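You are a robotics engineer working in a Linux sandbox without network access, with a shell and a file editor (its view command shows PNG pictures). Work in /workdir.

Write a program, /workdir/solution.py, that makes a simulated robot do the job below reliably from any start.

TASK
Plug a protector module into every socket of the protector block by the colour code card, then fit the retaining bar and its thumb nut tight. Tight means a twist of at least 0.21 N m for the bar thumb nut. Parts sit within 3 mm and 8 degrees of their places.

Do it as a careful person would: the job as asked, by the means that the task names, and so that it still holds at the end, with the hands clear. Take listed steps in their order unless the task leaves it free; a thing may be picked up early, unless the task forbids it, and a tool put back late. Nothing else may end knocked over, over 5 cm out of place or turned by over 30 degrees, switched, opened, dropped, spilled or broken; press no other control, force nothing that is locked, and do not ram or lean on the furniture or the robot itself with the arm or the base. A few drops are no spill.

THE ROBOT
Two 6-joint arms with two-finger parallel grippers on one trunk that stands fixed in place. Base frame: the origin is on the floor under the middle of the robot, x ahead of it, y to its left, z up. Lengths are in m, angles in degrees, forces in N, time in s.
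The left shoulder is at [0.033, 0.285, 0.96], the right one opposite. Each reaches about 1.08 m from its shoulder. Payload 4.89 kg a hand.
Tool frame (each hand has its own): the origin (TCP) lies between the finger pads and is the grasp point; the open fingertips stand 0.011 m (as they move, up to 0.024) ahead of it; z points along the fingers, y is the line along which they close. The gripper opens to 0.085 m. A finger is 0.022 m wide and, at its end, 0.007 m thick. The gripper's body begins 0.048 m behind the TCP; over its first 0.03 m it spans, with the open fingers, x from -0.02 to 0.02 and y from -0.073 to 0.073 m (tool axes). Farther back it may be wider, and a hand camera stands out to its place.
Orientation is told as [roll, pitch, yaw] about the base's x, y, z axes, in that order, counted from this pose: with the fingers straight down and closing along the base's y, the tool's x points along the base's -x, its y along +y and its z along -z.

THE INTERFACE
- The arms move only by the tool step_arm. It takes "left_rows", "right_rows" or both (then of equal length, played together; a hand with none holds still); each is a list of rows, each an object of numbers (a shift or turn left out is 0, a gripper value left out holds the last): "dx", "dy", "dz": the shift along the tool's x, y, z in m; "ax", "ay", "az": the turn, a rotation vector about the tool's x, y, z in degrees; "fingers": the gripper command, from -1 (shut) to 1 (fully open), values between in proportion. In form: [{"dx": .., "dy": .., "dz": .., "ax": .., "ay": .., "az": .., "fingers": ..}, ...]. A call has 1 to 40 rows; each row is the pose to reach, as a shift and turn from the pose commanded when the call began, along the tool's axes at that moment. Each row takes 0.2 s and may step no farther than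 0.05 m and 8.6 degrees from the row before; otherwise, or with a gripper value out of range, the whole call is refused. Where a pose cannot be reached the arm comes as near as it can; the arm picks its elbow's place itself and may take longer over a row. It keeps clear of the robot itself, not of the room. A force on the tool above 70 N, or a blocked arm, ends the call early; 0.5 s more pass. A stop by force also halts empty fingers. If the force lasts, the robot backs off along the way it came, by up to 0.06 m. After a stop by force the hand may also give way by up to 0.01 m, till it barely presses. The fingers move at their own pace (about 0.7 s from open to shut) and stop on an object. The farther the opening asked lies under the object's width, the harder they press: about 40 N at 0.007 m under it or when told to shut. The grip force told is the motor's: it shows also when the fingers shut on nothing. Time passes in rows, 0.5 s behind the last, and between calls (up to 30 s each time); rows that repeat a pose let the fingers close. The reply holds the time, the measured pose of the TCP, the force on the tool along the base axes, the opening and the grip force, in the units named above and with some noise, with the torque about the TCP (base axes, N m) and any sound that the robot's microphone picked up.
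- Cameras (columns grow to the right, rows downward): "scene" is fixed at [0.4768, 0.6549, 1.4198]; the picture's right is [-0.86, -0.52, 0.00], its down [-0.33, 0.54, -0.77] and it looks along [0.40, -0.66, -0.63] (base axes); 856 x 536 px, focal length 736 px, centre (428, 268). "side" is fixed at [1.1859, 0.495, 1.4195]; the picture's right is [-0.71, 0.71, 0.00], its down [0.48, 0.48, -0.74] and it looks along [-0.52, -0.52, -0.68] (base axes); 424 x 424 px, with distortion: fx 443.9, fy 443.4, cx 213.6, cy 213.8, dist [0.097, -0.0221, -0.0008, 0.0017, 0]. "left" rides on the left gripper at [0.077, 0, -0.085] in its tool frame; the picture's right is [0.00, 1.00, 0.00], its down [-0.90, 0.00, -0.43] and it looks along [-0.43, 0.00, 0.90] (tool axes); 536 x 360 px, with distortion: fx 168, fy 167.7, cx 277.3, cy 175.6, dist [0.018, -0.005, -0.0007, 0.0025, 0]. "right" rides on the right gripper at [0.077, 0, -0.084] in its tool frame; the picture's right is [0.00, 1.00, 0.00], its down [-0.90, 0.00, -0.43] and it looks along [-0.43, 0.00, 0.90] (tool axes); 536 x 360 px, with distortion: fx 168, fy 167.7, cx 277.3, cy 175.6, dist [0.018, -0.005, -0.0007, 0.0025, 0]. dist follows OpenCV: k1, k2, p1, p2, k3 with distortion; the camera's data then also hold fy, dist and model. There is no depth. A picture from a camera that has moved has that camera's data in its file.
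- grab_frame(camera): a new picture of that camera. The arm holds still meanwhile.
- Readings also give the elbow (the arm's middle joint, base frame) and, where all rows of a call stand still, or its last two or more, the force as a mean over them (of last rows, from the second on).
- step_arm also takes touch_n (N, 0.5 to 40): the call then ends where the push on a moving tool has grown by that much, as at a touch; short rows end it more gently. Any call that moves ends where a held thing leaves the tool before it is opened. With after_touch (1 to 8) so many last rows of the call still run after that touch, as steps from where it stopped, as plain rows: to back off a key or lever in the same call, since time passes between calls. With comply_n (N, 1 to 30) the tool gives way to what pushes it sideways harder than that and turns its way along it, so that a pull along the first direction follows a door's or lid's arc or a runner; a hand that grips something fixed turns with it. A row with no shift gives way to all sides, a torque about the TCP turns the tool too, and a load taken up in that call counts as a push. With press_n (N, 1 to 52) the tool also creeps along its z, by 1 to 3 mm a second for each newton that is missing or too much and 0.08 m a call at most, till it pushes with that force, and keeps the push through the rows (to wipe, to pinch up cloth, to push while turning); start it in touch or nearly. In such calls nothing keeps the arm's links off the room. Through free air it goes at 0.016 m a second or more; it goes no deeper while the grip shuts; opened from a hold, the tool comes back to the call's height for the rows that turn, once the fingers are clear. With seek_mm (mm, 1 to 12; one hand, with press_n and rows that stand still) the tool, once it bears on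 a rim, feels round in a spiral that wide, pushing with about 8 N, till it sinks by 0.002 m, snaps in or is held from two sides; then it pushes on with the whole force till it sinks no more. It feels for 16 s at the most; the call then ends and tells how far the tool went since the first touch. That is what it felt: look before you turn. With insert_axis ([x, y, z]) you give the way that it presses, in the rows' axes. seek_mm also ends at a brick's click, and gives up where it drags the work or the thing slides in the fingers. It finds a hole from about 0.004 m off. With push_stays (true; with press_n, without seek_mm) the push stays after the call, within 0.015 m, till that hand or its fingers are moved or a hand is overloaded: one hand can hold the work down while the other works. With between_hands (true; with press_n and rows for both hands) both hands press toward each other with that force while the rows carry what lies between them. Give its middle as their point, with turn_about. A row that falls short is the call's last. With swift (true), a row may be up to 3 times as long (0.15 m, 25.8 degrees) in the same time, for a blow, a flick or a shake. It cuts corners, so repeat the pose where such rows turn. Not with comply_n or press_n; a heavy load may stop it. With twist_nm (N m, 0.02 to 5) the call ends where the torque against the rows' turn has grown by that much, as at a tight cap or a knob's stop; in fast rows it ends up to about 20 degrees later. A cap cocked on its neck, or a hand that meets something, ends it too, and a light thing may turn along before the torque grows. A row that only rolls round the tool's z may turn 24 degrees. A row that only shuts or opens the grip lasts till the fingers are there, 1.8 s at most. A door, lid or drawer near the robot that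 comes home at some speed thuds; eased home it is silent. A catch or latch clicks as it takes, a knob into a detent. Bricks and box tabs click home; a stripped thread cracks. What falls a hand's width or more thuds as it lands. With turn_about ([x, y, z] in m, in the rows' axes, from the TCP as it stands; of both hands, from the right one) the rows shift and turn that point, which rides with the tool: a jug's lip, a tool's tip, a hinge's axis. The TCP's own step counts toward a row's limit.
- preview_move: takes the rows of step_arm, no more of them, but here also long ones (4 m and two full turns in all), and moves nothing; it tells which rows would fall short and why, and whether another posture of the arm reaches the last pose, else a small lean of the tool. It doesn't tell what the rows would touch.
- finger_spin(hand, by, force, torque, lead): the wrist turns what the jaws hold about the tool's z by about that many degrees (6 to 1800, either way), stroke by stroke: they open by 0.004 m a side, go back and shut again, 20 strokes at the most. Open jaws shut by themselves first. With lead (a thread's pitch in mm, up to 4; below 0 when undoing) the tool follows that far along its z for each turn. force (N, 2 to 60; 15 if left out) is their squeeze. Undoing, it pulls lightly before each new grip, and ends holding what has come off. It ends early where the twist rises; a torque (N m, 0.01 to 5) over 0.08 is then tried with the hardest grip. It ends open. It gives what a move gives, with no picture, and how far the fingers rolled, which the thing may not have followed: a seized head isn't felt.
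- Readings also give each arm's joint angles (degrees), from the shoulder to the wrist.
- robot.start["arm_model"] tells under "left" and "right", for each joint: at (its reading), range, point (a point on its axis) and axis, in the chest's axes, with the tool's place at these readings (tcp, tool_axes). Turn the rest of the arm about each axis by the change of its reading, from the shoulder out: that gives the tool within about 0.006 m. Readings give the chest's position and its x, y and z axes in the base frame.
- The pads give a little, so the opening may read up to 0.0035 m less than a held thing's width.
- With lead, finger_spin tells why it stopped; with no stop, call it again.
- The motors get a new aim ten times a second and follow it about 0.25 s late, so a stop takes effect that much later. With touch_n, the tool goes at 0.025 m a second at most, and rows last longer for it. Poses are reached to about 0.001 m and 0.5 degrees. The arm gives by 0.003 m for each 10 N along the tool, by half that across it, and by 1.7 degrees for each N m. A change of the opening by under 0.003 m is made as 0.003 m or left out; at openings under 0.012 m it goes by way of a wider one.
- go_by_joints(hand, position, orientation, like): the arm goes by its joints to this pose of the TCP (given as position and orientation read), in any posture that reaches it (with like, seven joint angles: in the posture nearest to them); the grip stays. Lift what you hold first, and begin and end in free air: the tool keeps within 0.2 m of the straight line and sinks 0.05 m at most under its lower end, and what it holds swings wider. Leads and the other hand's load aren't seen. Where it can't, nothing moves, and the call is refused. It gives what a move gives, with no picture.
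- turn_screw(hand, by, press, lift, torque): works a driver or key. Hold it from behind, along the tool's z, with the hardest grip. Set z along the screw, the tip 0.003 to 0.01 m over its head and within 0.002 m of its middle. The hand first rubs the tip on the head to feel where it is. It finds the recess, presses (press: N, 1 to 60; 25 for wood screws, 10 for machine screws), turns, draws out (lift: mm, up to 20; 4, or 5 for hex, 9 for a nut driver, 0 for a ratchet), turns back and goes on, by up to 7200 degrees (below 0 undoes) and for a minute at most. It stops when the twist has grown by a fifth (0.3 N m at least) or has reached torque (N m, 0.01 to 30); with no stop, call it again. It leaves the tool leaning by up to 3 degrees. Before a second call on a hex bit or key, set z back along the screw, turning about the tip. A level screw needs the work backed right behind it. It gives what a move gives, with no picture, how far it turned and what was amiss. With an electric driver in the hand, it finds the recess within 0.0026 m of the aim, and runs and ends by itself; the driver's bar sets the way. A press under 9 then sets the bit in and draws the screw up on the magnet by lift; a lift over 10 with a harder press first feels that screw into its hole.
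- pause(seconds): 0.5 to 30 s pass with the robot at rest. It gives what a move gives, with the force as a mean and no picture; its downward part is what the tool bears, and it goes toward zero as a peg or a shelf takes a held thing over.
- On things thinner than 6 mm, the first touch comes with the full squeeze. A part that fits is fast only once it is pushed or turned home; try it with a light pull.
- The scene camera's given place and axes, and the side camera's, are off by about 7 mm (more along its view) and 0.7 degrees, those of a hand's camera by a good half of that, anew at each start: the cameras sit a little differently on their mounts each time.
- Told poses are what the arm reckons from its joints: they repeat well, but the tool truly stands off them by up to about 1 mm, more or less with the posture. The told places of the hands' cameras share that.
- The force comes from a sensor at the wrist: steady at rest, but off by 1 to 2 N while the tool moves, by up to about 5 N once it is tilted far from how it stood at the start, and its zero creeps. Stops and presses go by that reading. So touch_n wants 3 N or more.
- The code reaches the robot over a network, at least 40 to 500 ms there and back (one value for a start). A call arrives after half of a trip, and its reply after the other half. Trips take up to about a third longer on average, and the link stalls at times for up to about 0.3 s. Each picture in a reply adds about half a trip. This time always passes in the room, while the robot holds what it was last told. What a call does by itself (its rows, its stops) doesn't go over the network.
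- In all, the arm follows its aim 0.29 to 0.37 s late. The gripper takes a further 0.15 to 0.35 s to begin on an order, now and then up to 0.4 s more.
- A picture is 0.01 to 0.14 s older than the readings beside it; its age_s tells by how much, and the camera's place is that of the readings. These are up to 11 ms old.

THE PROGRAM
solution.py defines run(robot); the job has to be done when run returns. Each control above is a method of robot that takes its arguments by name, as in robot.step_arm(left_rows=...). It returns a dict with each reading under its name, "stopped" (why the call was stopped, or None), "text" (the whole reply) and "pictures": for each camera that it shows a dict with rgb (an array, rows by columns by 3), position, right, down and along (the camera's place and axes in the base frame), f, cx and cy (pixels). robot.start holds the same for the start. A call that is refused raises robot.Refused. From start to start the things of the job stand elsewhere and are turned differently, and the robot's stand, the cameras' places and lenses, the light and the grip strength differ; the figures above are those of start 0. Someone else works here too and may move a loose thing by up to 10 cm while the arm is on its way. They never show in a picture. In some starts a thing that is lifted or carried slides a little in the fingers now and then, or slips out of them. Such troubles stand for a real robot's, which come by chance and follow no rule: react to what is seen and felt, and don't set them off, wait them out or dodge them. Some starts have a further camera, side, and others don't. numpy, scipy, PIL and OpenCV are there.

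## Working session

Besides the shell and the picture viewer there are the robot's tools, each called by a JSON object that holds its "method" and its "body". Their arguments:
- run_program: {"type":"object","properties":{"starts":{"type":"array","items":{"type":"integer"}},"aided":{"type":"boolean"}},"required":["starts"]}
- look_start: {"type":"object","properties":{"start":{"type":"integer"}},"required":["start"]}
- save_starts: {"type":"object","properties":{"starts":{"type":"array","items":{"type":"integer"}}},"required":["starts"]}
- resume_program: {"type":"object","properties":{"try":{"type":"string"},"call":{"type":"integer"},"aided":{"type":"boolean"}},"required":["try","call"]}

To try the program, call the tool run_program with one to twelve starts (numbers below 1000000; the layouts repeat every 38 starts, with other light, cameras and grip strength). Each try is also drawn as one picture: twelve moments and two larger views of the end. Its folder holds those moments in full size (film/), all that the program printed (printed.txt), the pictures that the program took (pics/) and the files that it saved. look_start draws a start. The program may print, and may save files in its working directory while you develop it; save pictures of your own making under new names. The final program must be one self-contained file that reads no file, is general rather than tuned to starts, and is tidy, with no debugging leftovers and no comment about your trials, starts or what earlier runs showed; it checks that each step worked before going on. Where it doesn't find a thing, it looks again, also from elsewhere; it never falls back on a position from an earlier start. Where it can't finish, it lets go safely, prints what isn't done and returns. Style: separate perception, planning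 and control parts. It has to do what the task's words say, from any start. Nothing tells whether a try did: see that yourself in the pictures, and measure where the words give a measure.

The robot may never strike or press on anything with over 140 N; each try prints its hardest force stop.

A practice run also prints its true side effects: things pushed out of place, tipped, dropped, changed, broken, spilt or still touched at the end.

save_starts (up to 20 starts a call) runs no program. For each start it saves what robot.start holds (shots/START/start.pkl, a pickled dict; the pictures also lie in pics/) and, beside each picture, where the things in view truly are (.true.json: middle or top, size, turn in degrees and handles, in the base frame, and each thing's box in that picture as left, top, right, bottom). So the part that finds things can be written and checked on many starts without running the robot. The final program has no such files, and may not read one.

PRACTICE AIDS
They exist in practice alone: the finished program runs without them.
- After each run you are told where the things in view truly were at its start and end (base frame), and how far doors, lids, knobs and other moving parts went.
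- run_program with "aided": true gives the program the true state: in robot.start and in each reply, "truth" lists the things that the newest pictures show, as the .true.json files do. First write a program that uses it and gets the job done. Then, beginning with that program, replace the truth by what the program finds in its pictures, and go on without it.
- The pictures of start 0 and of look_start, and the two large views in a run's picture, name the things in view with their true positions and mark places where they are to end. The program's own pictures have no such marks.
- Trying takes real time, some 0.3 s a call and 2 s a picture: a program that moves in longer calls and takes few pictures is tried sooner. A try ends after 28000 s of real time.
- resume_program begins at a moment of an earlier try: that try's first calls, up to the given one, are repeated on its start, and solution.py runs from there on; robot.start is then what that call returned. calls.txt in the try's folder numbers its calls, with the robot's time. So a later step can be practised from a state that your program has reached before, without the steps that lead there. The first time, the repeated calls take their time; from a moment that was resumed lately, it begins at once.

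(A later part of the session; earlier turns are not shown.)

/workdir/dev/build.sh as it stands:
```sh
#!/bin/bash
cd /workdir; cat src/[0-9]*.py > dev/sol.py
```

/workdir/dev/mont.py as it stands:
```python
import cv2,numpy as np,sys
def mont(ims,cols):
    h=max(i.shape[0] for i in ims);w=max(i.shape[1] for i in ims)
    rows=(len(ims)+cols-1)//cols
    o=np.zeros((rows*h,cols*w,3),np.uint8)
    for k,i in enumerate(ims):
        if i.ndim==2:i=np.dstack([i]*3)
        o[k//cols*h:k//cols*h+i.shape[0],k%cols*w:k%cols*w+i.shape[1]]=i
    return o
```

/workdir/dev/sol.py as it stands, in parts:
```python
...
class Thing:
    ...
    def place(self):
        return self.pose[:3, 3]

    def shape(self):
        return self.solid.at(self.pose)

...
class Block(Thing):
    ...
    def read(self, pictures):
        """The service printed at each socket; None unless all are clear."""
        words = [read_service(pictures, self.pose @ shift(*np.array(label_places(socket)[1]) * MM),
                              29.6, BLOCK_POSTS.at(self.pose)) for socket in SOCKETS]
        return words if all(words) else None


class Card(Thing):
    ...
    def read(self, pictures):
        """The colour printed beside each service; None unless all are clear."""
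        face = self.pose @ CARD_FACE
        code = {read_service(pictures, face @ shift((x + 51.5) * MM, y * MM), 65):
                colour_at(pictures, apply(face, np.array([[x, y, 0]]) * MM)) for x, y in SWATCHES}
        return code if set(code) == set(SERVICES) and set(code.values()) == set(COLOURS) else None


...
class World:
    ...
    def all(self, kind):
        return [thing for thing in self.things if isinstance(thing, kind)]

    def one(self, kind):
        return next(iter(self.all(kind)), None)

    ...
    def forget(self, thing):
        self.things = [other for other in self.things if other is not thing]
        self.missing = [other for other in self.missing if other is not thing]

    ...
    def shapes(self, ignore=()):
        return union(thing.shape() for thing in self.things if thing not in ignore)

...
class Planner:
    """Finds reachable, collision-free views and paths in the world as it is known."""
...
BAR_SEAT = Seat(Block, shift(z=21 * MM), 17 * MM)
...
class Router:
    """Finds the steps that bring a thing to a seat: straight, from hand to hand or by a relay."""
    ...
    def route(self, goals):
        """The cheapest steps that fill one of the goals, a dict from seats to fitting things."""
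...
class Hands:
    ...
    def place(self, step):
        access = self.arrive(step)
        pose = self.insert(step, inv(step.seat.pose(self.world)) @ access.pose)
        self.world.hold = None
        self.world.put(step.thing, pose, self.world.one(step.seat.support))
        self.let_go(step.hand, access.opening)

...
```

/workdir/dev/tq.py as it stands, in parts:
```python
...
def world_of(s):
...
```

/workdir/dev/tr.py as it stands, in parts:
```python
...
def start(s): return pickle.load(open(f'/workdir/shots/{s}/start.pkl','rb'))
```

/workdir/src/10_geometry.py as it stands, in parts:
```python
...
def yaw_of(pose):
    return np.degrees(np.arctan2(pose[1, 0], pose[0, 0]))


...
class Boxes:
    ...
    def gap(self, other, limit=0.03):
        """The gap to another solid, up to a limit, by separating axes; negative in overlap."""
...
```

```bash
cd /workdir && cat src/64_*.py src/70_*.py; cat dev/logger.py dev/lg.py dev/td.py dev/tq.py dev/sl.py dev/tb.py
```

```text
class Hands:
    """Picks things up, hands them over, puts them in their seats and turns the nut."""

    PUSH = 28  # newtons, to snap a module home
    TIGHT = 0.3  # newton metres, to be safely over what the nut needs
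    # Where a seat is tried, in mm from where it is seen.
    NUDGES = ((0, 0), (0, 0), (1.2, 0), (-1.2, 0), (2.4, 0), (-2.4, 0), (0, 1.2), (0, -1.2))

    def __init__(self, lookout, router):
        self.lookout, self.router, self.mover = lookout, router, lookout.mover
        self.rig, self.planner, self.world = lookout.rig, lookout.planner, lookout.world

    def perform(self, step):
        if step.seat:
            self.place(step)
        elif self.world.hold:
            self.hand_over(step)
        else:
            self.pick(step)

    def approach(self, step):
        """The access for a step as things stand, the tool's goal, and the solid that goes there."""
        pose = step.seat.pose(self.world) if step.seat else step.thing.pose
        access = self.router.access(step, pose, self.rig.joints(step.hand))
        if access.pose is None:
            raise Trouble(f"the {step.hand} hand has no room for the {step.thing.name}")
        return (access, access.pose @ step.grasp.tool,
                self.mover.solid(step.hand, None if step.seat else access.opening))

    def arrive(self, step):
        """Brings a hand over the step's goal, as that is seen from there."""
        hand, seat = step.hand, step.seat
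        access, tool, solid = self.approach(step)
        self.mover.travel(hand, self.planner.peek(hand, tool, solid),
                          None if seat else access.opening)
        picture = self.lookout.picture(hand)
        self.lookout.confirm(self.world.one(seat.support) if seat else step.thing, picture)
        if seat and seat.depth:
            self.lookout.confirm_hold(picture)
        access, tool, solid = self.approach(step)
        hover, now = self.planner.hover(tool, solid), self.rig.pose(hand)
        if distance(now, hover) > 3 * MM or angle(now, hover) > 3:
            self.mover.travel(hand, hover)
        if not seat and abs(self.rig.opening(hand) - access.opening) > 2.5 * MM:
            self.rig.grip(hand, access.opening)
        return access

    def close_in(self, step, pose):
        """Feels its way from the hover to a grasp on a thing at that pose."""
        hand, grasp, rig = step.hand, step.grasp, self.rig
        tool, up = pose @ grasp.tool, pose[:3, :3] @ grasp.up
        tips = apply(tool, (0, 0, fingertip(grasp.width)))
        if not self.mover.feel(hand, raised(tool, 6 * MM, up)):
            if grasp.lands and rig.opening(hand) > grasp.width + 8 * MM:
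                rig.grip(hand, grasp.width + 5.5 * MM)
            self.mover.feel(hand, raised(rig.aimed(hand, tool, tips), -4 * MM * grasp.lands, up),
                            force=3.5, speed=0.012)
        short = (rig.pose(hand) - tool)[:3, 3] @ up
        note("closed in", step.thing, round(short / MM, 1))
        if short > (6 if self.world.hold else 3) * MM:
            raise Trouble(f"the {hand} fingers met something on their way to the {step.thing.name}")
        return raised(pose, short * grasp.lands, up)

    def take(self, step, pose):
        """Grasps a thing at that pose; gives the step with the grasp as it turned out."""
        grasp = step.grasp
        miss = inv(self.close_in(step, pose) @ grasp.tool) @ self.rig.pose(step.hand)
        width = self.rig.grip(step.hand, grasp.width - grasp.squeeze)
        note("took", step.thing, round((width - grasp.width) / MM, 1))
        if abs(width - grasp.width) > 3 * MM:
            raise Trouble(f"the {step.hand} hand missed the {step.thing.name}")
        tool = grasp.tool @ shift(x=miss[0, 3], z=miss[2, 3])
        return replace(step, grasp=replace(grasp, tool=tool))

    def pick(self, step):
        access = self.arrive(step)
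        try:
            self.world.hold = self.take(step, access.pose)
        except Trouble:
            self.world.lose(step.thing)
            self.let_go(step.hand, access.opening)
            raise
        self.world.forget(step.thing)
        self.mover.withdraw(step.hand)

    def let_go(self, hand, opening, way=UP):
        self.rig.grip(hand, opening)
        self.mover.withdraw(hand, way)

    def hand_over(self, step):
        given = self.world.hold
        meeting = self.router.meeting(given, step)
        self.mover.travel(given.hand, meeting.giver)
        pose = self.rig.pose(given.hand) @ inv(meeting.giver) @ meeting.pose
        ready = pose @ raised(step.grasp.tool, 0.045, step.grasp.up)
        self.mover.travel(step.hand, ready, meeting.opening, alone=False)
        try:
            self.world.hold = self.take(step, pose)
        except Trouble:
            self.let_go(step.hand, meeting.opening, pose[:3, :3] @ step.grasp.up)
            raise
        self.let_go(given.hand, given.grasp.width + 12 * MM,
                    (meeting.giver @ inv(given.grasp.tool))[:3, :3] @ given.grasp.up)

    def place(self, step):
        access = self.arrive(step)
        pose = self.insert(step, inv(step.seat.pose(self.world)) @ access.pose)
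        self.world.hold = None
        self.world.put(step.thing, pose, self.world.one(step.seat.support))
        self.let_go(step.hand, access.opening)

    def insert(self, step, flip):
        """Lowers the held thing into its seat. Where it meets the rim, it looks and tries anew."""
        hand, seat, grasp = step.hand, step.seat, step.grasp
        for nudge in self.NUDGES:
            pose = seat.pose(self.world) @ flip
            short = self.lower(step, pose @ shift(*np.multiply(nudge, MM)))
            note("sunk", step.thing, round(short / MM, 1), self.rig.sounds.strip())
            if "snap" in self.rig.sounds if seat.snaps else short < (seat.depth / 2 or 6 * MM):
                return pose
            if not seat.depth or short > seat.depth + 5 * MM:
                break
            grasp.tool = raised(grasp.tool, short - seat.depth)
            self.mover.withdraw(hand, length=seat.depth + 6 * MM)
            picture = self.lookout.picture(hand)
            self.lookout.confirm(self.world.one(seat.support), picture)
            self.lookout.confirm_hold(picture, felt=True)
        raise Trouble(f"the {step.thing.name} did not go into its place")

    def lower(self, step, pose):
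        """Pushes the held thing down to a pose; gives the height by which it stays short.

        The arm gives under the push, more along the tool than across it, and aims past by that.
        """
        hand, seat, tool = step.hand, step.seat, pose @ step.grasp.tool
        self.rig.sounds = ""
        if not self.mover.feel(hand, raised(tool, seat.depth + 6 * MM)):
            goal = self.rig.aimed(hand, tool, pose[:3, 3])
            force, past = (self.PUSH, 12 * MM) if seat.snaps else (4, 5 * MM)
            beyond = raised(goal, -past, goal[:3, :3] @ ((0.5, 0.5, 1) * goal[2, :3]))
            self.mover.feel(hand, beyond, force=force, speed=0.011,
                            then=[beyond, beyond, goal, goal])
        return step.thing.pose[2, 3] - pose[2, 3]

    def tighten(self, step):
        """Runs the nut down its stud till the twist is reached."""
        access = self.arrive(step)
        self.close_in(step, access.pose)
        for _ in range(6):
            stopped = self.rig.call("finger_spin", hand=step.hand, by=900, lead=1.0,
                                    torque=self.TIGHT)
            note("spun", step.thing, stopped, self.rig.reading.get("fingers rolled"), self.rig.pose(step.hand)[2, 3])
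            if stopped:
                break
        self.mover.withdraw(step.hand)
        if "torque" not in (stopped or ""):
            raise Trouble("the thumb nut did not come tight")


# ======================================================================================
# The job
# ======================================================================================

class Job:
    def __init__(self, robot):
        self.start, self.world, self.rig = robot.start, World(), Rig(robot)
        planner = Planner(robot.start, self.world, self.rig.mounts)
        self.router, self.mover = Router(planner), Mover(self.rig, planner)
        self.lookout = Lookout(self.mover)
        self.hands = Hands(self.lookout, self.router)
        self.absent = []

    def survey(self):
        """Finds everything, and works out which colour each socket is to get."""
        world, lookout = self.world, self.lookout
        bench = shift(0.75, 0, world.bench + BLOCK_HEIGHT)
        guesses = [find_block(Picture(data), bench, 1.0, step=3 * MM)
                   for data in self.start["pictures"].values()]
        guesses = [pose for _, pose in sorted(guesses, key=lambda guess: -guess[0])]
        hand = "left" if guesses[0][1, 3] > 0 else "right"
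        block, card, holder = world.missing = [Block(bench), Card(bench), Holder(bench)]
        first, pictures = lookout.study_block(hand, guesses)
        world.put(block, first)
        services = lookout.read(block, block.pose, pictures, [hand])
        note("labels", services)
        block.pose, more = lookout.study_block(OTHER[hand], [first])
        block.pose[2, 3] = (block.pose[2, 3] + first[2, 3]) / 2
        world.bench = block.pose[2, 3] - BLOCK_HEIGHT
        card.pose = holder.pose = block.pose
        world.recognise(pictures, block.place)
        world.recognise(more, block.place)
        lookout.search()
        code = lookout.read(card, card.pose @ CARD_FACE, pictures + more)
        colours = [code[service] for service in services]
        world.lose(holder)
        world.missing += [Bar(holder.pose), Nut(holder.pose)] + [Module(holder.pose, c) for c in colours]
        self.absent = lookout.search()
        world.put(Rest(bench), world.one(Bar).pose)
        note("surveyed")
        return {seat: f"{colour} module" for seat, colour in zip(SOCKET_SEATS, colours)}

    def goals(self, wanted):
        world = self.world
        seated = {seat: thing for seat, name in wanted.items() for thing in world.things
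                  if thing.name == name and seat.holds(thing, world)}
        loose = [thing for thing in world.things if thing not in seated.values()]
        loose += [world.hold.thing] if world.hold else []
        return {seat: [thing for thing in loose if thing.name == name]
                for seat, name in wanted.items() if seat not in seated}

    def deliver(self, wanted, leave=0):
        """Brings a thing of the wanted name to each seat."""
        troubles = 0
        while troubles < 8:
            step = None
            try:
                self.absent += self.lookout.search()
                goals = self.goals(wanted)
                if len(goals) <= leave:
                    return True
                route = self.router.route(goals)
                note("route", route)
                if route is None:
                    return False
                step = route[0]
                self.hands.perform(step)
            except Trouble as trouble:
                print(f"Trying again: {trouble}.")
                troubles += 1
                if step:
                    self.router.blame(step)
        return False

    def do(self):
        if self.deliver(self.survey()) and self.deliver({BAR_SEAT: Bar.name}) and self.deliver({NUT_SEAT: Nut.name}):
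            nut = self.world.one(Nut)
            self.hands.tighten(min((Step(nut, hand, SPINNING_GRASP) for hand in HANDS), key=self.router.effort))
        for hand in HANDS:
            self.mover.park(hand)


def run(robot):
    Job(robot).do()

# ---- development logging ----
import sys as _sys, pickle as _pk, time as _time, traceback as _tb
np.set_printoptions(suppress=True,precision=2,linewidth=200)
_LOG=[];_STATE={'truth':None,'n':0}
_call0,_pic0,_frame0,_init0=Rig.call,Rig.picture,Rig.frame,Job.__init__
def _where(): return '>'.join(f.name for f in _tb.extract_stack()[:-2] if f.filename.endswith('solution.py') and not f.name.startswith(('_','<','run')))
def _snap():
    w=_STATE['job'].world;d=lambda t:(type(t).__name__,getattr(t,'colour',None),t.pose.copy(),type(t.support).__name__)
    h=w.hold
    return dict(bench=w.bench,things=[d(t) for t in w.things],missing=[d(t) for t in w.missing],hold=h and (d(h.thing),h.hand,h.grasp.style,h.grasp.tool.copy(),h.grasp.width))
def _call(self,control,**kw):
    t=_time.time();s=_call0(self,control,**kw);r=self.reading
    if r.get('truth'):_STATE['truth']=r['truth']
    _STATE['n']+=1
    _LOG.append(dict(n=_STATE['n'],kind='call',control=control,kw={k:(v if not k.endswith('_rows') else (len(v),v[-1])) for k,v in kw.items()},where=_where(),real=_time.time()-t,read={k:v for k,v in r.items() if k not in('pictures','text')}))
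    odd={k:v for k,v in r.items() if 'reach' in k or k=='heard' and v!='snap'}
    if odd or s and 'as much as was asked' not in s: print('   #%d'%_STATE['n'],_where()[-40:],s,odd)
    return s
def _frame(self,camera):
    r=self.robot.grab_frame(camera=camera);_STATE['n']+=1
    if r.get('truth'):_STATE['truth']=r['truth']
    _STATE['data']=r['pictures'][camera];return _STATE['data']
def _pic(self,camera):
    t=_time.time();p=_pic0(self,camera);d=dict(_STATE['data']);d['rgb']=cv2.imencode('.png',d['rgb'])[1]
    _LOG.append(dict(n=_STATE['n'],kind='pic',cam=camera,data=d,tool=p.tool,opening=p.opening,mounts=dict(self.mounts),truth=_STATE['truth'],where=_where(),time=self.reading['time'],real=_time.time()-t,world=_snap()))
    return p
def _init(self,robot): _STATE['job']=self;_init0(self,robot)
Rig.call,Rig.picture,Rig.frame,Job.__init__=_call,_pic,_frame,_init
_TRUE=dict(Block=('protector block',.006),Card=('card',.05),Holder=('holder',-.01),Bar=('retaining bar',.003),Nut=('nut',.0125),Module=('protector module',.0145))
def _err(thing,pose):
    n,z=_TRUE.get(type(thing).__name__,('?',0));q=apply(pose,(0,0,z));T=[t for t in _STATE['truth'] or () if n in t['name']]
    if not T: return ''
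    t=min(T,key=lambda t:norm(t['centre']-q));return 'err(%.1f %.1f %.1f %.1f° tilt %s)'%(*((q-t['centre'])*1000),(yaw_of(pose)-t['yaw']+90)%180-90,t['tilt'])
def _desc(st):
    t=st.grasp.tool;til=np.degrees(np.arcsin(st.grasp.up@t[:3,0]));rol=np.degrees(np.arcsin(st.grasp.up@t[:3,1]))
    if st.seat: return '>'+('S%d'%(SOCKET_SEATS.index(st.seat)+1) if st.seat in SOCKET_SEATS else 'block' if st.seat.support is Block else 'P' if st.seat.depth else 'shelf')
    return ' %s:%s%s%s'%(st.hand[0].upper(),st.grasp.style,'%+.0f'%til if abs(til)>1 else '','r%.0f'%rol if abs(rol)>1 else '')
def note(what,*a):
    j=_STATE['job'];o=[]
    if what=='route': o=[a[0] and '%s %s%s'%(a[0][0].thing.name,a[0][0].thing.place.round(3),''.join(map(_desc,a[0])))]
    elif what=='labels': o=[''.join(s[0] for s in a[0])]
    elif what=='surveyed': o=['bench %.4f'%j.world.bench,*['\n      %s %s'%(t.name,_err(t,t.pose)) for t in j.world.things if t.support is None],'absent',[t.name for t in j.absent]]
    else:
        for v in a: o.append(v.name if isinstance(v,Thing) else '%.2f/%d moved %s %s'%(v.score,v.count,(motion_of(inv(a[0].pose)@v.pose)*[1e3,1e3,1e3,57.3,57.3,57.3]).round(1),_err(a[0],v.pose)) if isinstance(v,Fit) else v)
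        if what in('sunk','took','spun'): o.append(_err(a[0],a[0].pose))
    print('' if what=='route' else '  ','#%d t%.0f'%(_STATE['n'],j.rig.reading['time']),what,*o)
_run0=run
def run(robot):
    out=_sys.stdout;_sys.stdout=open('out.txt','w',buffering=1);t=_time.time();_STATE['truth']=robot.start.get('truth')
    _LOG.append(dict(n=0,kind='start',start=robot.start))
    try:_run0(robot)
    except Exception: _tb.print_exc(file=_sys.stdout)
    finally:
        print('real',round(_time.time()-t),'cpu',round(_time.process_time()));_pk.dump(_LOG,open('log.pkl','wb'));_sys.stdout=out
import pickle,glob,sys,time
sys.path.insert(0,'/workdir/dev')
from sol import *
from mont import mont
np.set_printoptions(suppress=True,precision=2,linewidth=200)
def rundirs(pat): return sorted(glob.glob(f'/workdir/runs/{pat}'),key=lambda d:(d.split('/')[-1][:3],int(d.split('start')[-1].split('_')[0])))
def load(d):
    if not d.startswith('/'): d=rundirs(d)[-1]
    return pickle.load(open(d+'/log.pkl','rb'))
def pics(L,mounts=None):
    P=[e for e in L if e['kind']=='pic']
    if mounts is None: mounts=dict(P[0]['mounts'])
    out=[]
    for e in P:
        d=dict(e['data']);d['rgb']=cv2.imdecode(d['rgb'],1)
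        p=Picture(d,e['cam'] if e['cam'] in HANDS else None,e['tool'],e['opening'],mounts);p.e=e;out.append(p)
    return out
def named(truth,n): return [t for t in truth if n in t['name']]
def zoom(p,c,r,s):
    M=np.array([[s,0,-(c[0]-r[0])*s],[0,s,-(c[1]-r[1])*s]],float)
    return cv2.warpAffine(np.clip(p.rgb[...,::-1],0,255).astype(np.uint8),M,(int(2*r[0]*s),int(2*r[1]*s)),flags=cv2.INTER_CUBIC),(lambda uv:(np.asarray(uv)-(np.array(c)-r))*s)
def wire(im,f,p,B,col=(0,255,255)):
    for C in B.corners():
        for i in range(8):
            for b in(1,2,4):
                if not i&b:
                    uv=f(p.project(np.linspace(C[i],C[i|b],6)));cv2.polylines(im,[np.round(uv*16).astype(np.int32)],False,col,1,cv2.LINE_AA,4)
def out(ims,cols): cv2.imwrite('/workdir/v/s.png',mont(ims,cols))
def true_mount(Q,B):
    h=Q[0].hand;M=Q[0].mounts;told=M[h].copy()
    for slack in (9,3):
        marks=[socket_marks(p,B,slack*MM) for p in Q]
        V=[(p,*map(np.array,zip(*m))) for p,m in zip(Q,marks) if len(m)>=3]
        def f(v):
            M[h]=told@motion(v[:6]);return np.r_[np.concatenate([p.project(apply(B,a)+v[6:])-b for p,a,b in V]).ravel()/.3,v[6:]/.0005]
        r=least_squares(f,np.zeros(9),x_scale=.005,loss='soft_l1');e=f(r.x)
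    return r.x*1000,np.median(abs(e))*.3,len(e)//2
def grid(im,step,every=10):
    H,W=im.shape[:2];im=np.ascontiguousarray(np.clip(im,0,255).astype(np.uint8))
    for x in range(-200,201,every):
        for y in range(-200,201,every):
            cv2.circle(im,(int(round((W-1)/2+x*MM/step)),int(round((H-1)/2-y*MM/step))),2 if x%50==0 and y%50==0 else 1,(0,0,255),-1)
    return im
def overlay(p,things,c=None,r=None,s=1.5):
    if c is None: c=p.size/2;r=p.size/2
    im,f=zoom(p,c,r,s);im=np.ascontiguousarray((255*(im/255.)**.75).astype(np.uint8))
    for t in things:
        for u in f(p.project(t.edges(t.pose,p.eye)[:,0])): cv2.circle(im,tuple(np.round(u).astype(int)),1,(255,0,255),-1)
    return im
def world_from(sn):
    w=World();w.bench=sn['bench']
    for k,c,pose,sup in sn['things']:
        t=globals()[k](pose,c) if c else globals()[k](pose);w.put(t,pose);t.sup=sup
    for t in w.things: t.support=None if t.sup=='NoneType' else w.one(globals()[t.sup])
    return w
from lg import *
D=pickle.load(open('drops.pkl','rb'))
def tumbled(t,w,P,vol,spot):
    known=w.obstacles(0);body=MODULE_CASE if isinstance(t,Module) else NUT;F=[]
    for pose in vol.poses(body,spot,12):
        for _ in range(2):
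            c=shift(*apply(pose,(0,0,.015)));fr=[(c,v) for v in np.diag([.003]*3+[.2]*3)]
            f=w.fit(t,P,fr,pose);pose=f.pose
        f.gap=t.solid.at(pose).gap(known);F.append(f)
    return F
if __name__=='__main__':
  ims=[];prev={};res={}
  for i,x in enumerate(D):
    k,c=x['drop']['thing']
    if k=='Bar':continue
    P=pics(x['pics'])[1:];w=world_from(P[-1].e['world']);T=x['drop']['truth']
    for o in prev.setdefault(x['run'],[]): w.put(o,o.pose)
    c0=np.array(T['centre']);
    c={3:'green',14:'red',43:'black',32:'black',37:'green'}.get(i,c)
    t=Module(np.eye(4),c) if c else Nut(np.eye(4));t0=time.time()
    vol=Volume(P,c or 'brass',shift(*c0[:2],w.bench),.12,2*MM,w.shapes(),union(m.shape() for m in w.things if m.name==t.name));t1=time.time()
    S=vol.spots()
    if not len(S): print(i,'none');continue
    s=min(S,key=lambda s:norm(s-c0));F=tumbled(t,w,P,vol,s);f=max(F,key=lambda f:f.score+min(0,f.gap+.001)*50);t.pose=f.pose;f.score>.62 and prev[x['run']].append(t);res[i]=(t.name,f.pose)
    print(i,c,len(S),'spot %.0f'%(norm(s-c0)*1e3),'%.2f#%d'%(f.score,[g is f for g in F].index(True)),'first',next((j for j,g in enumerate(F) if g.score>.65),'-'),'gap %.1f'%(f.gap*1e3),'err %.1f'%(norm(apply(f.pose,(0,0,.0145 if c else .0125))-c0)*1e3),'tilt %.0f/%d'%(np.degrees(np.arccos(f.pose[2,2])),T['tilt']),'%.0f+%.0fs'%(t1-t0,time.time()-t1))
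    ims.append(overlay(P[1],[t],P[1].project(c0),(40,40),2)[:160,:160])
  out(ims,10);pickle.dump(res,open('dropfit.pkl','wb'))
from lg import *
from tr import *
def world_of(s):
    T=truth(s);w=World();g=lambda n:next((t for t in T if n in t['name']),None)
    b=g('protector block');B=level(*b['centre'][:2],.764,b['yaw']);w.put(Block(B),B)
    c=g('card');C=level(*c['centre'][:2],.74,c['yaw']) if c else level(b['centre'][0]+.123,b['centre'][1]+.04,.74,-90);w.put(Card(C),C)
    ms=[t for t in T if 'protector module' in t['name']];ups=[t for t in ms if t['tilt']<9];U=np.array([t['centre'][:2] for t in ups]);h=g('holder')
    if h: H=level(*h['centre'][:2],.76,h['yaw'])
    else:
        C=[level(*U[0],.76,ups[0]['yaw'])@shift(-p[0,3],-p[1,3]) for p in POCKETS]
        H=min(C,key=lambda H:round(norm((H@POCKETS)[:,None,:2,3]-U,axis=2).min(0).sum(),2)*10+abs(H[0,3]-B[0,3])+abs(H[1,3]-B[1,3]+.255))
    hold=Holder(H);w.put(hold,H)
    b=g('retaining bar');P=level(*b['centre'][:2],.75,b['yaw']);w.put(Bar(P),P);w.put(Rest(P),P)
    n=g('nut');P=shift(*n['centre'][:2],.74);w.put(Nut(P),P)
    cols=list(np.random.default_rng(s).permutation(WANT))
    for t in ms:
        if t['tilt']<9: P=level(*t['centre'][:2],.754,t['yaw']);w.put(Module(P,cols.pop()),P,hold)
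        else:
            lie=ON_EDGE if t['centre'][2]>.7495 else ON_FACE;P=turn('z',t['yaw']+180)@lie;P=shift(*(np.array(t['centre'])-apply(P,(0,0,.0145)))[:2],.74)@P;w.put(Module(P,cols.pop()),P)
    return w
WANT=[dict(V='black',D='blue',A='red',S='green')[c] for c in 'VDVASVAVSDVD']
def desc(st):
    t=st.grasp.tool;til=np.degrees(np.arcsin(st.grasp.up@t[:3,0]));rol=np.degrees(np.arcsin(st.grasp.up@t[:3,1]))
    if st.seat: return '>'+('S' if st.seat.support is Block else 'P' if st.seat.depth else 'shelf')
    return ' %s:%s%s%s'%(st.hand[0].upper(),st.grasp.style[:3],'%+.0f'%til if abs(til)>1 else '','r%.0f'%rol if abs(rol)>1 else '')
if __name__=='__main__':
  for s in eval(sys.argv[1]):
    w=world_of(s);R=Router(Planner(start(s),w,{}));t0=time.time();o=[]
    for want in ({k:f'{c} module' for k,c in zip(SOCKET_SEATS,WANT)},{BAR_SEAT:Bar.name},{NUT_SEAT:Nut.name}):
        while want:
            r=R.route({k:[t for t in w.things if t.name==n and not isinstance(t.support,Block)] for k,n in want.items()})
            if r is None: o.append('NO ROUTE %s'%[(t.name,t.place.round(2)) for t in w.things if t.name in want.values() and not isinstance(t.support,Block)]);break
            e=max(R.effort(b,a) for a,b in zip([None]+r,r))
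            d=''.join(map(desc,r))+('[%.0f]'%e if e>25 else '')
            if 'shelf' in d or e>25:o.append(d)
            w.put(r[-1].thing,r[-1].seat.pose(w),w.one(Block));del want[r[-1].seat]
    print(s,'%.0fs'%(time.time()-t0),' |'.join(o),flush=True)
from lg import *
def tool(r,h):
    a,b,c=r[h+'_orientation'];return level(*r[h+'_position'],c)@turn('y',b)@turn('x',a)@DOWN
for d in rundirs(sys.argv[1]):
    L=load(d);last={};prev={};print(d[-12:])
    for e in L:
        if e['kind']=='start':
            prev={t['name']:t for t in e['start'].get('truth',[])};continue
        if e['kind']!='call' or not e['read'].get('truth'):continue
        r=e['read']
        for t in r['truth']:
            n=t['name']
            if 'protector module' in n: continue
            if n in prev and norm(np.array(t['centre'])-prev[n]['centre'])>.008 and min(norm(np.array(r[h+'_position'])-t['centre']) if r[h+'_finger_force']>10 else 1 for h in HANDS)>.13*(n in('retaining bar','bar thumb nut')): print('   MOVED #%d t%.0f'%(e['n'],r['time']),n,prev[n]['centre'],prev[n]['yaw'],t['centre'],t['yaw'],e['where'][-60:])
            prev[n]=t
        for h in HANDS:
            if r[h+'_finger_force']<10 or r[h+'_grip_width']<.003: last.pop(h,None);continue
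            T=tool(r,h);C=[t for t in r['truth'] if t['name'] in('protector module','retaining bar','bar thumb nut')]
            if r[h+'_grip_width']>.0283 and r[h+'_grip_width']<.035: C=named(C,'retaining')
            if not C: continue
            t=min(C,key=lambda t:norm(apply(T,(0,0,.028))-t['centre']));q=apply(inv(T),t['centre'])*1000
            if norm(q)>50 and 'retaining' not in t['name']: continue
            if h in last and norm(q-last[h][0])>1.7: print('   slide #%d t%.0f'%(e['n'],r['time']),h,t['name'],'w%.0f'%(r[h+'_grip_width']*1000),last[h][0].round(1),(q-last[h][0]).round(1),'tilt',last[h][1],t['tilt'],e['where'][-50:])
            last[h]=q,t['tilt']
from lg import *
def show(run,a,b,*names):
    L=load(run)
    for e in L:
        if e['kind']=='call' and a<=e['n']<=b:
            r=e['read'];h='right' if 'right_rows' in e['kw'] or e['kw'].get('hand')=='right' else 'left';P=np.array(r[h+'_position'])
            T=[min(named(r.get('truth',[]),n),key=lambda t:norm(t['centre']-P),default=None) for n in names]
            print(e['n'],e['where'].replace('>follow>play','').replace('>feel>play','')[-22:],h[0],(P*1e3).round(),'w%.1f'%(r[h+'_grip_width']*1e3),'g%.0f'%r[h+'_finger_force'],'F',np.round(r[h+'_force'],1),*[(t['centre'],t['yaw'],t['tilt']) for t in T if t])
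if __name__=='__main__': show(sys.argv[1],int(sys.argv[2]),int(sys.argv[3]),*sys.argv[4:])
```

View /workdir/start0/pics/000_scene.png

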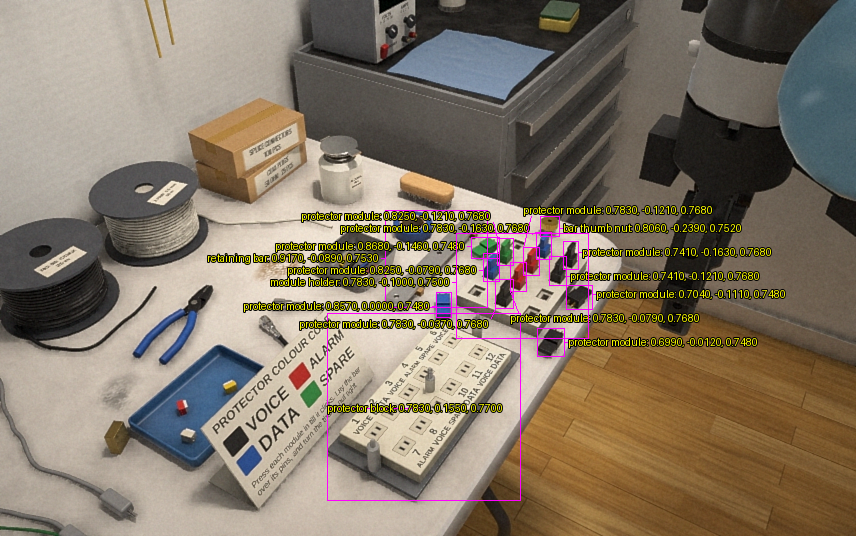

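```bash
cd /workdir && ls runs | tail -30; cat dev/tr.py; cat runs/012*start19*/out.txt | cut -c1-170 | tail -60
```

```text
008_start4
009_start1
010_start1
010_start19
010_start20
010_start9
011_start0
011_start1
011_start12
011_start19
011_start2
011_start21
011_start27
011_start3
011_start30
011_start36
011_start5
011_start6
012_start0
012_start12
012_start14
012_start19
012_start23
012_start26
012_start3
012_start30
012_start4
012_start6
012_start7
012_start9
import json,glob,pickle,numpy as np
def truth(s):
    out={}
    for f in glob.glob(f'/workdir/shots/{s}/pics/*.true.json'):
        for t in json.load(open(f))['things']:
            out[(t['name'],tuple(t['centre']))]=t
    return list(out.values())
def start(s): return pickle.load(open(f'/workdir/shots/{s}/start.pkl','rb'))
   #198 t426 took green module 0.1 err(-0.1 -0.1 0.2 -0.2° tilt 90)
 #199 t428 route green module [ 0.86 -0.01  0.81] L:handle>S5
   #204 t443 closed in green module -0.6
   #205 t444 took green module 0.3 err(0.7 -1.0 0.2 0.4° tilt 49)
 #207 t447 route green module [0.88 0.13 0.86]>S5
   #210 t456 confirm protector block 0.74/533 moved [0.2 0.2 0.  0.  0.  0.1] err(0.4 -0.5 0.2 0.1° tilt 0)
   #210 t456 held green module 0.71/20 moved [-0.4 -0.   0.2 -0.   1.2  0. ] err(0.3 -0.6 -0.4 0.1° tilt 0)
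   #212 t463 sunk green module -0.0 snap err(0.5 -0.4 -0.3 0.1° tilt 1)
 #214 t466 route green module [ 0.97 -0.    0.75] R:shoulder-20>shelf R:edges L:handle+10>S9
   #217 t476 confirm green module 0.75/80 moved [ 0.5 -0.   0.5 -0.   1.6 -0. ] err(-0.1 -0.2 0.2 -0.4° tilt 90)
   #220 t482 closed in green module -3.8
   #221 t483 took green module 0.1 err(-0.1 -1.2 0.2 -0.4° tilt 90)
 #222 t485 route green module [ 0.97 -0.    0.79]>shelf R:edges L:handle+10>S9
   #224 t488 confirm module holder 0.87/313 moved [ 0.2 -0.6  0.   0.   0.   0.1] err(-0.5 -0.8 0.2 0.5° tilt 0)
   #226 t494 sunk green module -0.7  err(-0.7 -0.9 -3.6 -0.4° tilt 90)
 #228 t497 route green module [ 0.86 -0.01  0.77] R:edges L:handle+10>S9
   #230 t501 confirm module holder 0.73/337 moved [-0.2  0.6  0.   0.   0.  -0.1] err(0.2 -0.7 0.2 0.4° tilt 0)
   #230 t501 confirm green module 0.73/77 moved [-2.   0.  -1.1  0.  -0.5 -0. ] err(0.7 -0.2 0.2 -0.1° tilt 90)
   #232 t505 closed in green module -0.5
   #233 t506 took green module 0.1 err(0.7 -0.2 0.2 -0.1° tilt 90)
 #234 t508 route green module [ 0.85 -0.01  0.81] L:handle+10>S9
   #239 t523 closed in green module -2.0
   #240 t525 took green module -0.1 err(-0.3 -1.1 0.6 0.2° tilt 54)
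 #242 t528 route green module [0.88 0.13 0.86]>S9
   #245 t537 confirm protector block 0.76/417 moved [-0.4 -0.   0.   0.   0.   0.1] err(0.4 -0.1 0.2 0.1° tilt 0)
   #245 t537 held green module 0.00/0 moved [ 0. -0.  0. -0.  0.  0.] err(0.4 -0.4 0.3 -0.1° tilt 0)
   #248 t545 sunk green module -0.3 snap err(0.4 -0.3 0.4 0.4° tilt 0)
 #250 t549 route retaining bar [ 1.01 -0.    0.75] R:end+29r16>shelf L:end-12>block
   #253 t557 confirm retaining bar 0.72/112 moved [-0.2  0.7  0.   0.   0.   0.1] err(0.2 -0.1 0.2 -0.0° tilt 0)
   #256 t563 closed in retaining bar 0.2
   #257 t565 took retaining bar 0.7 err(-0.8 -0.1 0.2 -0.0° tilt 0)
 #258 t567 route retaining bar [ 1.01 -0.    0.79]>shelf L:end-12>block
   #260 t569 confirm module holder 0.23/234 moved [ 5.3 -7.4  0.   0.   0.  -4.2] err(22.2 -0.1 0.2 -18.8° tilt 0)
Trying again: the module holder is not where it was.
   #261 ver>search>view>travel>glide>follow>play stopped in row 4 (right hand): the held thing left the tool; the commanded pose is now the measured one {}
Trying again: the retaining bar slipped out of the right hand.
 #270 t581 route retaining bar [ 0.84 -0.02  0.76] L:end>block
   #273 t596 confirm retaining bar 0.91/89 moved [ 0.2  0.8 -0.  -0.   0.  -0.2] err(-0.4 -0.4 0.2 -0.2° tilt 0)
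   #275 t601 closed in retaining bar -0.6
   #276 t602 took retaining bar 0.4 err(-0.4 -0.4 0.2 -0.2° tilt 0)
 #277 t604 route retaining bar [ 0.84 -0.02  0.81]>block
   #279 t607 confirm protector block 0.90/157 moved [ 0.4 -0.5  0.   0.   0.  -0.1] err(-0.1 -0.5 0.2 0.1° tilt 0)
   #279 t607 held retaining bar 0.78/73 moved [ 0.  -0.3 -1.7 -0.1 -0.8  0.2] err(0.5 -0.3 -1.1 0.6° tilt 0)
   #281 t612 sunk retaining bar -0.1  err(-0.1 -0.7 -0.9 0.0° tilt 0)
 #283 t616 route thumb nut [ 0.94 -0.13  0.74] L:head-30>block
   #285 t620 confirm thumb nut 0.83/78 moved [-1.8  0.4  0.   0.   0.   0. ] err(-0.5 -0.3 0.7 -48.0° tilt 0)
   #287 t625 closed in thumb nut -0.5
   #288 t626 took thumb nut -0.4 err(-0.5 -0.3 0.7 -48.0° tilt 0)
 #289 t628 route thumb nut [ 0.93 -0.13  0.79]>block
   #291 t631 confirm protector block 0.74/646 moved [ 0.1 -0.5  0.   0.   0.  -0.1] err(-0.5 -0.6 0.2 -0.1° tilt 0)
   #291 t631 held thumb nut 0.69/69 moved [-0.1  0.  -0.1  0.1  0.2 -0. ] err(-0.5 -0.5 0.4 -77.3° tilt 1)
   #293 t636 sunk thumb nut 0.5  err(-0.9 -1.0 0.3 -77.8° tilt 0)
   #297 t641 confirm protector block 0.78/668 moved [0.2 0.1 0.  0.  0.  0.1] err(-0.5 -0.7 0.2 0.0° tilt 0)
   #297 t641 confirm thumb nut 0.82/72 moved [ 0.3 -0.2  0.   0.   0.   0. ] err(-0.1 -0.7 -0.3 -78.0° tilt 0)
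   #299 t645 closed in thumb nut -0.2
   #300 t699 spun thumb nut None 900.0 0.8318 err(-0.1 -0.7 2.7 -76.0° tilt 0)
   #301 t762 spun thumb nut None 900.0 0.8299 err(-0.1 -0.7 4.7 -75.0° tilt 0)
   #302 do>tighten the twist at the wrist rose to the torque asked for {}
   #302 t800 spun thumb nut the twist at the wrist rose to the torque asked for 327.0 0.8285 err(-0.1 -0.7 5.7 -52.0° tilt 0)
real 1441 cpu 35
```

```bash
cd /workdir/dev && ./build.sh && cat > t.py <<'EOF'
from tq import *
for s in range(38):
    w=world_of(s);R=Router(Planner(start(s),w,{}))
    for m in w.all(Module): w.forget(m)
    bar=w.one(Bar);H=w.one(Holder);B=w.one(Block);n=w.one(Nut)
    r=R.route({BAR_SEAT:[bar]})
    print(s,'bar',bar.place[:2].round(3),'%.0f'%yaw_of(bar.pose),'holder',H.place[:2].round(3),'%.0f'%yaw_of(H.pose),'block',B.place[:2].round(3),'nut',n.place[:2].round(3),'gap %.0f'%(1e3*(bar.shape()+w.one(Rest).shape()).gap(w.shapes([bar,w.one(Rest)]),.2)),r and ''.join(map(desc,r)))
EOF
python3 - <<'EOF'
import re
s=open('/workdir/dev/lg.py').read().replace('precision=2','precision=3');open('/workdir/dev/lg.py','w').write(s)
EOF
python3 t.py
```

```text
0 bar [ 0.917 -0.089] -90 holder [ 0.783 -0.1  ] -90 block [0.783 0.155] nut [ 0.806 -0.239] gap 49  R:end>S
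1 bar [ 0.919 -0.203] -87 holder [ 0.783 -0.2  ] -90 block [0.783 0.055] nut [ 0.839 -0.348] gap 50  R:end>S
2 bar [ 0.958 -0.063] -89 holder [ 0.833 -0.05 ] -90 block [0.833 0.205] nut [ 0.837 -0.193] gap 42  R:end+24>S
3 bar [ 0.888 -0.164] -92 holder [ 0.783 -0.15 ] -90 block [0.769 0.187] nut [ 0.772 -0.289] gap 20  R:end>S
4 bar [ 0.9  -0.16] -90 holder [ 0.783 -0.15 ] -90 block [0.783 0.105] nut [ 0.832 -0.296] gap 35  R:end>S
5 bar [ 0.966 -0.176] -91 holder [ 0.833 -0.15 ] -90 block [0.833 0.105] nut [ 0.822 -0.28 ] gap 50  R:end+12>S
6 bar [ 1.012 -0.053] -86 holder [ 0.883 -0.05 ] -90 block [0.864 0.21 ] nut [ 0.924 -0.189] gap 41  R:end+14r16>shelf L:end>S
7 bar [ 0.902 -0.081] -89 holder [ 0.796 -0.025] -88 block [0.783 0.205] nut [ 0.731 -0.154] gap 23  R:end>S
8 bar [ 0.864 -0.14 ] -89 holder [ 0.733 -0.15 ] -90 block [0.733 0.105] nut [ 0.678 -0.289] gap 48  R:end>S
9 bar [ 0.903 -0.036] -89 holder [ 0.779 -0.062] -90 block [0.783 0.205] nut [ 0.786 -0.2  ] gap 39  R:end>S
10 bar [ 0.953 -0.161] -89 holder [ 0.849 -0.156] -92 block [0.833 0.105] nut [ 0.843 -0.285] gap 18  R:end+12>S
11 bar [ 1.008 -0.176] -86 holder [ 0.89  -0.136] -89 block [0.868 0.179] nut [ 0.92  -0.289] gap 31  R:endr13>shelf L:end+12>S
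12 bar [ 0.967 -0.184] -95 holder [ 0.847 -0.158] -92 block [0.833 0.105] nut [ 0.851 -0.279] gap 35  R:end+12>S
13 bar [ 0.965 -0.132] -91 holder [ 0.833 -0.1  ] -90 block [0.833 0.155] nut [ 0.862 -0.247] gap 49  R:end+24>S
14 bar [ 0.906 -0.17 ] -89 holder [ 0.783 -0.15 ] -90 block [0.783 0.105] nut [ 0.771 -0.306] gap 40  R:end>S
15 bar [ 0.963 -0.167] -95 holder [ 0.833 -0.15 ] -90 block [0.833 0.105] nut [ 0.786 -0.303] gap 42  R:end+12>S
16 bar [ 0.954 -0.07 ] -89 holder [ 0.833 -0.05 ] -90 block [0.833 0.205] nut [ 0.819 -0.167] gap 38  R:end+24>S
17 bar [ 1.007 -0.161] -91 holder [ 0.883 -0.15 ] -90 block [0.883 0.105] nut [ 0.875 -0.29 ] gap 41  R:end+15r10>shelf R:end+12>S
18 bar [ 0.922 -0.167] -91 holder [ 0.774 -0.142] -91 block [0.783 0.105] nut [ 0.829 -0.266] gap 58  R:end>S
19 bar [ 1.005 -0.001] -86 holder [0.88  0.011] -97 block [0.883 0.255] nut [ 0.934 -0.133] gap 27  R:end+29r16>shelf L:end-12>S
20 bar [ 0.964 -0.041] -92 holder [ 0.833 -0.05 ] -90 block [0.833 0.205] nut [ 0.897 -0.173] gap 35  R:end+24>S
21 bar [ 1.006 -0.033] -94 holder [ 0.883 -0.   ] -90 block [0.869 0.322] nut [ 0.887 -0.128] gap 37  R:end+29r10>shelf L:end>S
22 bar [ 0.863 -0.206] -96 holder [ 0.733 -0.2  ] -90 block [0.733 0.055] nut [ 0.732 -0.322] gap 39  R:end>S
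23 bar [ 0.867 -0.149] -92 holder [ 0.738 -0.139] -93 block [0.733 0.105] nut [ 0.781 -0.312] gap 29  R:end>S
24 bar [ 1.015 -0.173] -89 holder [ 0.887 -0.136] -88 block [0.883 0.105] nut [ 0.861 -0.305] gap 44  R:end+15r13>shelf R:end+12>S
25 bar [ 0.905 -0.1  ] -93 holder [ 0.79  -0.118] -91 block [0.783 0.155] nut [ 0.762 -0.28 ] gap 30  R:end>S
26 bar [ 1.007 -0.003] -90 holder [ 0.883 -0.   ] -90 block [0.883 0.255] nut [ 0.914 -0.131] gap 42  R:end+29r13>shelf L:end>S
27 bar [ 1.019 -0.172] -90 holder [ 0.897 -0.168] -91 block [0.883 0.105] nut [ 0.898 -0.295] gap 38  R:end+15r13>shelf L:end+12>S
28 bar [ 0.957 -0.221] -91 holder [ 0.816 -0.211] -88 block [0.833 0.055] nut [ 0.853 -0.339] gap 53  R:end>S
29 bar [ 0.854 -0.027] -88 holder [0.733 0.   ] -90 block [0.733 0.255] nut [ 0.751 -0.12 ] gap 36  L:end>S
30 bar [ 1.015 -0.095] -88 holder [ 0.883 -0.1  ] -90 block [0.863 0.164] nut [ 0.854 -0.243] gap 25  R:end+14r16>shelf L:end>S
31 bar [ 1.007 -0.124] -91 holder [ 0.883 -0.1  ] -90 block [0.883 0.155] nut [ 0.853 -0.247] gap 41  R:end+15r10>shelf L:end>S
32 bar [ 0.959 -0.013] -84 holder [0.842 0.014] -94 block [0.833 0.255] nut [ 0.829 -0.134] gap 22  R:end+15r10>shelf L:end>S
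33 bar [ 1.011 -0.168] -92 holder [ 0.883 -0.15 ] -90 block [0.883 0.105] nut [ 0.888 -0.288] gap 44  R:end+15r10>shelf R:end+12>S
34 bar [ 1.011 -0.165] -85 holder [ 0.884 -0.167] -89 block [0.883 0.105] nut [ 0.863 -0.313] gap 39  R:endr13>shelf L:end+12>S
35 bar [ 0.984 -0.093] -88 holder [ 0.883 -0.05 ] -90 block [0.883 0.205] nut [ 0.863 -0.194] gap 16  R:end+15r10>shelf L:end>S
36 bar [ 1.014 -0.217] -93 holder [ 0.883 -0.2  ] -90 block [0.883 0.055] nut [ 0.92  -0.325] gap 45  R:end+15r10>shelf R:end+12>S
37 bar [ 1.012 -0.117] -95 holder [ 0.898 -0.083] -92 block [0.883 0.155] nut [ 0.879 -0.235] gap 30  R:end+15r10>shelf R:end+24>S
```

```bash
cd /workdir/dev && cat tv.py; nproc; (python3 tq.py 'range(0,13)' > /tmp/a1 & python3 tq.py 'range(13,26)' > /tmp/a2 & python3 tq.py 'range(26,38)' > /tmp/a3 & wait); cat /tmp/a1 /tmp/a2 /tmp/a3 | cut -c1-220
```

```text
from tq import *
ims=[]
for s in eval(sys.argv[1]):
    w=world_of(s);H=w.one(Holder).place;im=np.full((500,480,3),255,np.uint8);k=1400
    f=lambda p:np.round(np.c_[240-(p[:,1]-H[1])*k,290-(p[:,0]-H[0])*k]*16).astype(np.int32)
    for t in w.things:
        for C in t.shape().corners():
            cv2.polylines(im,[cv2.convexHull(f(C))],True,(0,0,255) if isinstance(t,Module) and t.support is None else (0,120,200) if isinstance(t,Rest) else (0,0,0),1,cv2.LINE_AA,4)
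    cv2.putText(im,'%d (%.2f %.2f)'%(s,*H[:2]),(5,490),0,.6,(255,0,0),2);ims.append(im)
out(ims,4)
2
0 22s  R:tab>shelf R:edg L:han>S | L:tab>shelf R:edg L:han>S | R:sho>shelf R:edg L:han+10>S | R:sho>shelf R:edg L:han+10>S
1 19s  R:sho>shelf R:edg L:han+10>S | R:sho>shelf R:edg L:han+10>S | R:sho>shelf R:edg L:han+10>S
2 11s  R:end-10>shelf R:edg L:han>S | L:sho-10>shelf R:edg L:han+10>S | R:end+24>S[25]
3 8s  R:edg+10 L:han+20>S[65]
4 17s  R:sho>shelf R:edg L:han+10>S | R:sho>shelf R:edg L:han+10>S | R:sho-10>shelf R:edg L:han+10>S
5 8s  R:tab>shelf R:edg L:han+10>S
6 10s  L:tab-20>shelf R:edg L:han>S | R:sho-20>shelf R:edg L:han+10>S | R:end+14r16>shelf L:end>S[32]
7 4s 
8 7s  R:sho>shelf R:edg L:han>S
9 3s  R:sho>shelf R:edg L:han+10>S
10 4s 
11 9s  R:endr13>shelf L:end+12>S
12 7s  R:sho+10>shelf R:edg L:han+10>S
13 13s  R:edg L:han>S[31] | R:tab>shelf R:edg L:han+10>S | R:sho-20>shelf R:edg L:han+10>S
14 23s  R:sho>shelf R:edg L:han+10>S | R:sho>shelf R:edg L:han+10>S | R:sho-10>shelf R:edg L:han+10>S
15 20s  R:edg-10 L:han+10>S[68] | R:sho>shelf R:edg L:han>S | R:sho>shelf R:edg L:han>S
16 8s  R:tab>shelf R:edg L:han>S | R:sho-10>shelf R:edg L:han+10>S
17 12s  R:sho-20>shelf R:edg L:han+10>S | R:sho>shelf R:edg L:han>S[32] | R:end+15r10>shelf R:end+12>S
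18 7s  R:sho>shelf R:edg L:han+10>S
19 9s  L:han+40>S[30] | R:edg L:han>S[40] | R:sho-20>shelf R:edg L:han>S | R:end-20>shelf R:edg L:han+10>S | R:end+29r16>shelf L:end-12>S[31] | L:hea-30>S[26]
20 17s  R:edg L:han>S[40] | R:sho-10>shelf R:edg L:han>S | R:end-20>shelf R:edg L:han+10>S | R:sho-10>shelf R:edg L:han+10>S
21 11s  R:sho>shelf R:edg L:han>S | R:sho-20>shelf R:edg L:han+10>S[30] | R:end+29r10>shelf L:end>S
22 12s  R:edg+10 L:han+20>S[40] | R:sho>shelf R:edg L:han+10>S |NO ROUTE [('red module', array([ 0.7 , -0.1 ,  0.75]))]
23 5s  R:sho>shelf R:edg L:han+10>S
24 6s  R:han+40>S[33] | R:sho>shelf R:edg L:han>S | R:han+20>P L:han+10>S[33] | R:end+15r13>shelf R:end+12>S
25 2s 
26 16s  L:han+40>S[44] | L:end-10>shelf R:edg-10 L:han>S | L:tab-20>shelf R:edg L:han+10>S | L:end+30>shelf R:edg-10 L:han+10>S | R:end+29r13>shelf L:end>S
27 8s  R:han+40>S[33] | R:sho-20>shelf R:edg L:han>S | R:facr14>shelf R:fac L:han>S[32] | R:end+15r13>shelf L:end+12>S
28 6s  R:sho>shelf R:edg L:han>S
29 28s  R:edg-20 L:han>S[42] | L:sho>shelf R:edg L:han+10>S | L:sho>shelf R:edg L:han+10>S | R:sho>shelf R:edg L:han+10>S
30 15s  R:tab-10>shelf R:edg L:han>S | R:sho>shelf R:edg L:han>S | R:sho>shelf R:edg L:han+10>S | R:edg-19r14>shelf R:edg L:han+10>S | R:end+14r16>shelf L:end>S
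31 12s  R:han+40>S[33] | R:end-10>shelf R:edg L:han>S | R:sho>shelf R:edg L:han+10>S | R:end+15r10>shelf L:end>S
32 4s  R:end+15r10>shelf L:end>S
33 20s  R:han+40>S[34] | R:sho>shelf R:edg L:han>S | R:edg L:han>S[32] | R:sho-10>shelf R:edg L:han>S | R:sho>shelf R:edg L:han+10>S | R:sho-20>shelf R:edg L:han+10>S | R:end+15r10>shelf R:end+12>S
34 8s  R:sho>shelf R:edg L:han+10>S | R:endr13>shelf L:end+12>S[34]
35 16s  R:tab>shelf R:edg L:han+10>S | R:sho>shelf R:edg L:han>S | R:sho>shelf R:edg L:han+10>S | R:end+15r10>shelf L:end>S
36 10s  R:sho-10>shelf R:edg L:han+10>S | R:sho>shelf R:edg L:han+20>S | R:sho-20>shelf R:edg L:han+40>S | R:end+15r10>shelf R:end+12>S
37 5s  R:end+15r10>shelf R:end+24>S
```

```bash
cd /workdir/dev && python3 tv.py '[22,3,15,29,6,19,30,11]'
```

```text
(no output)
```

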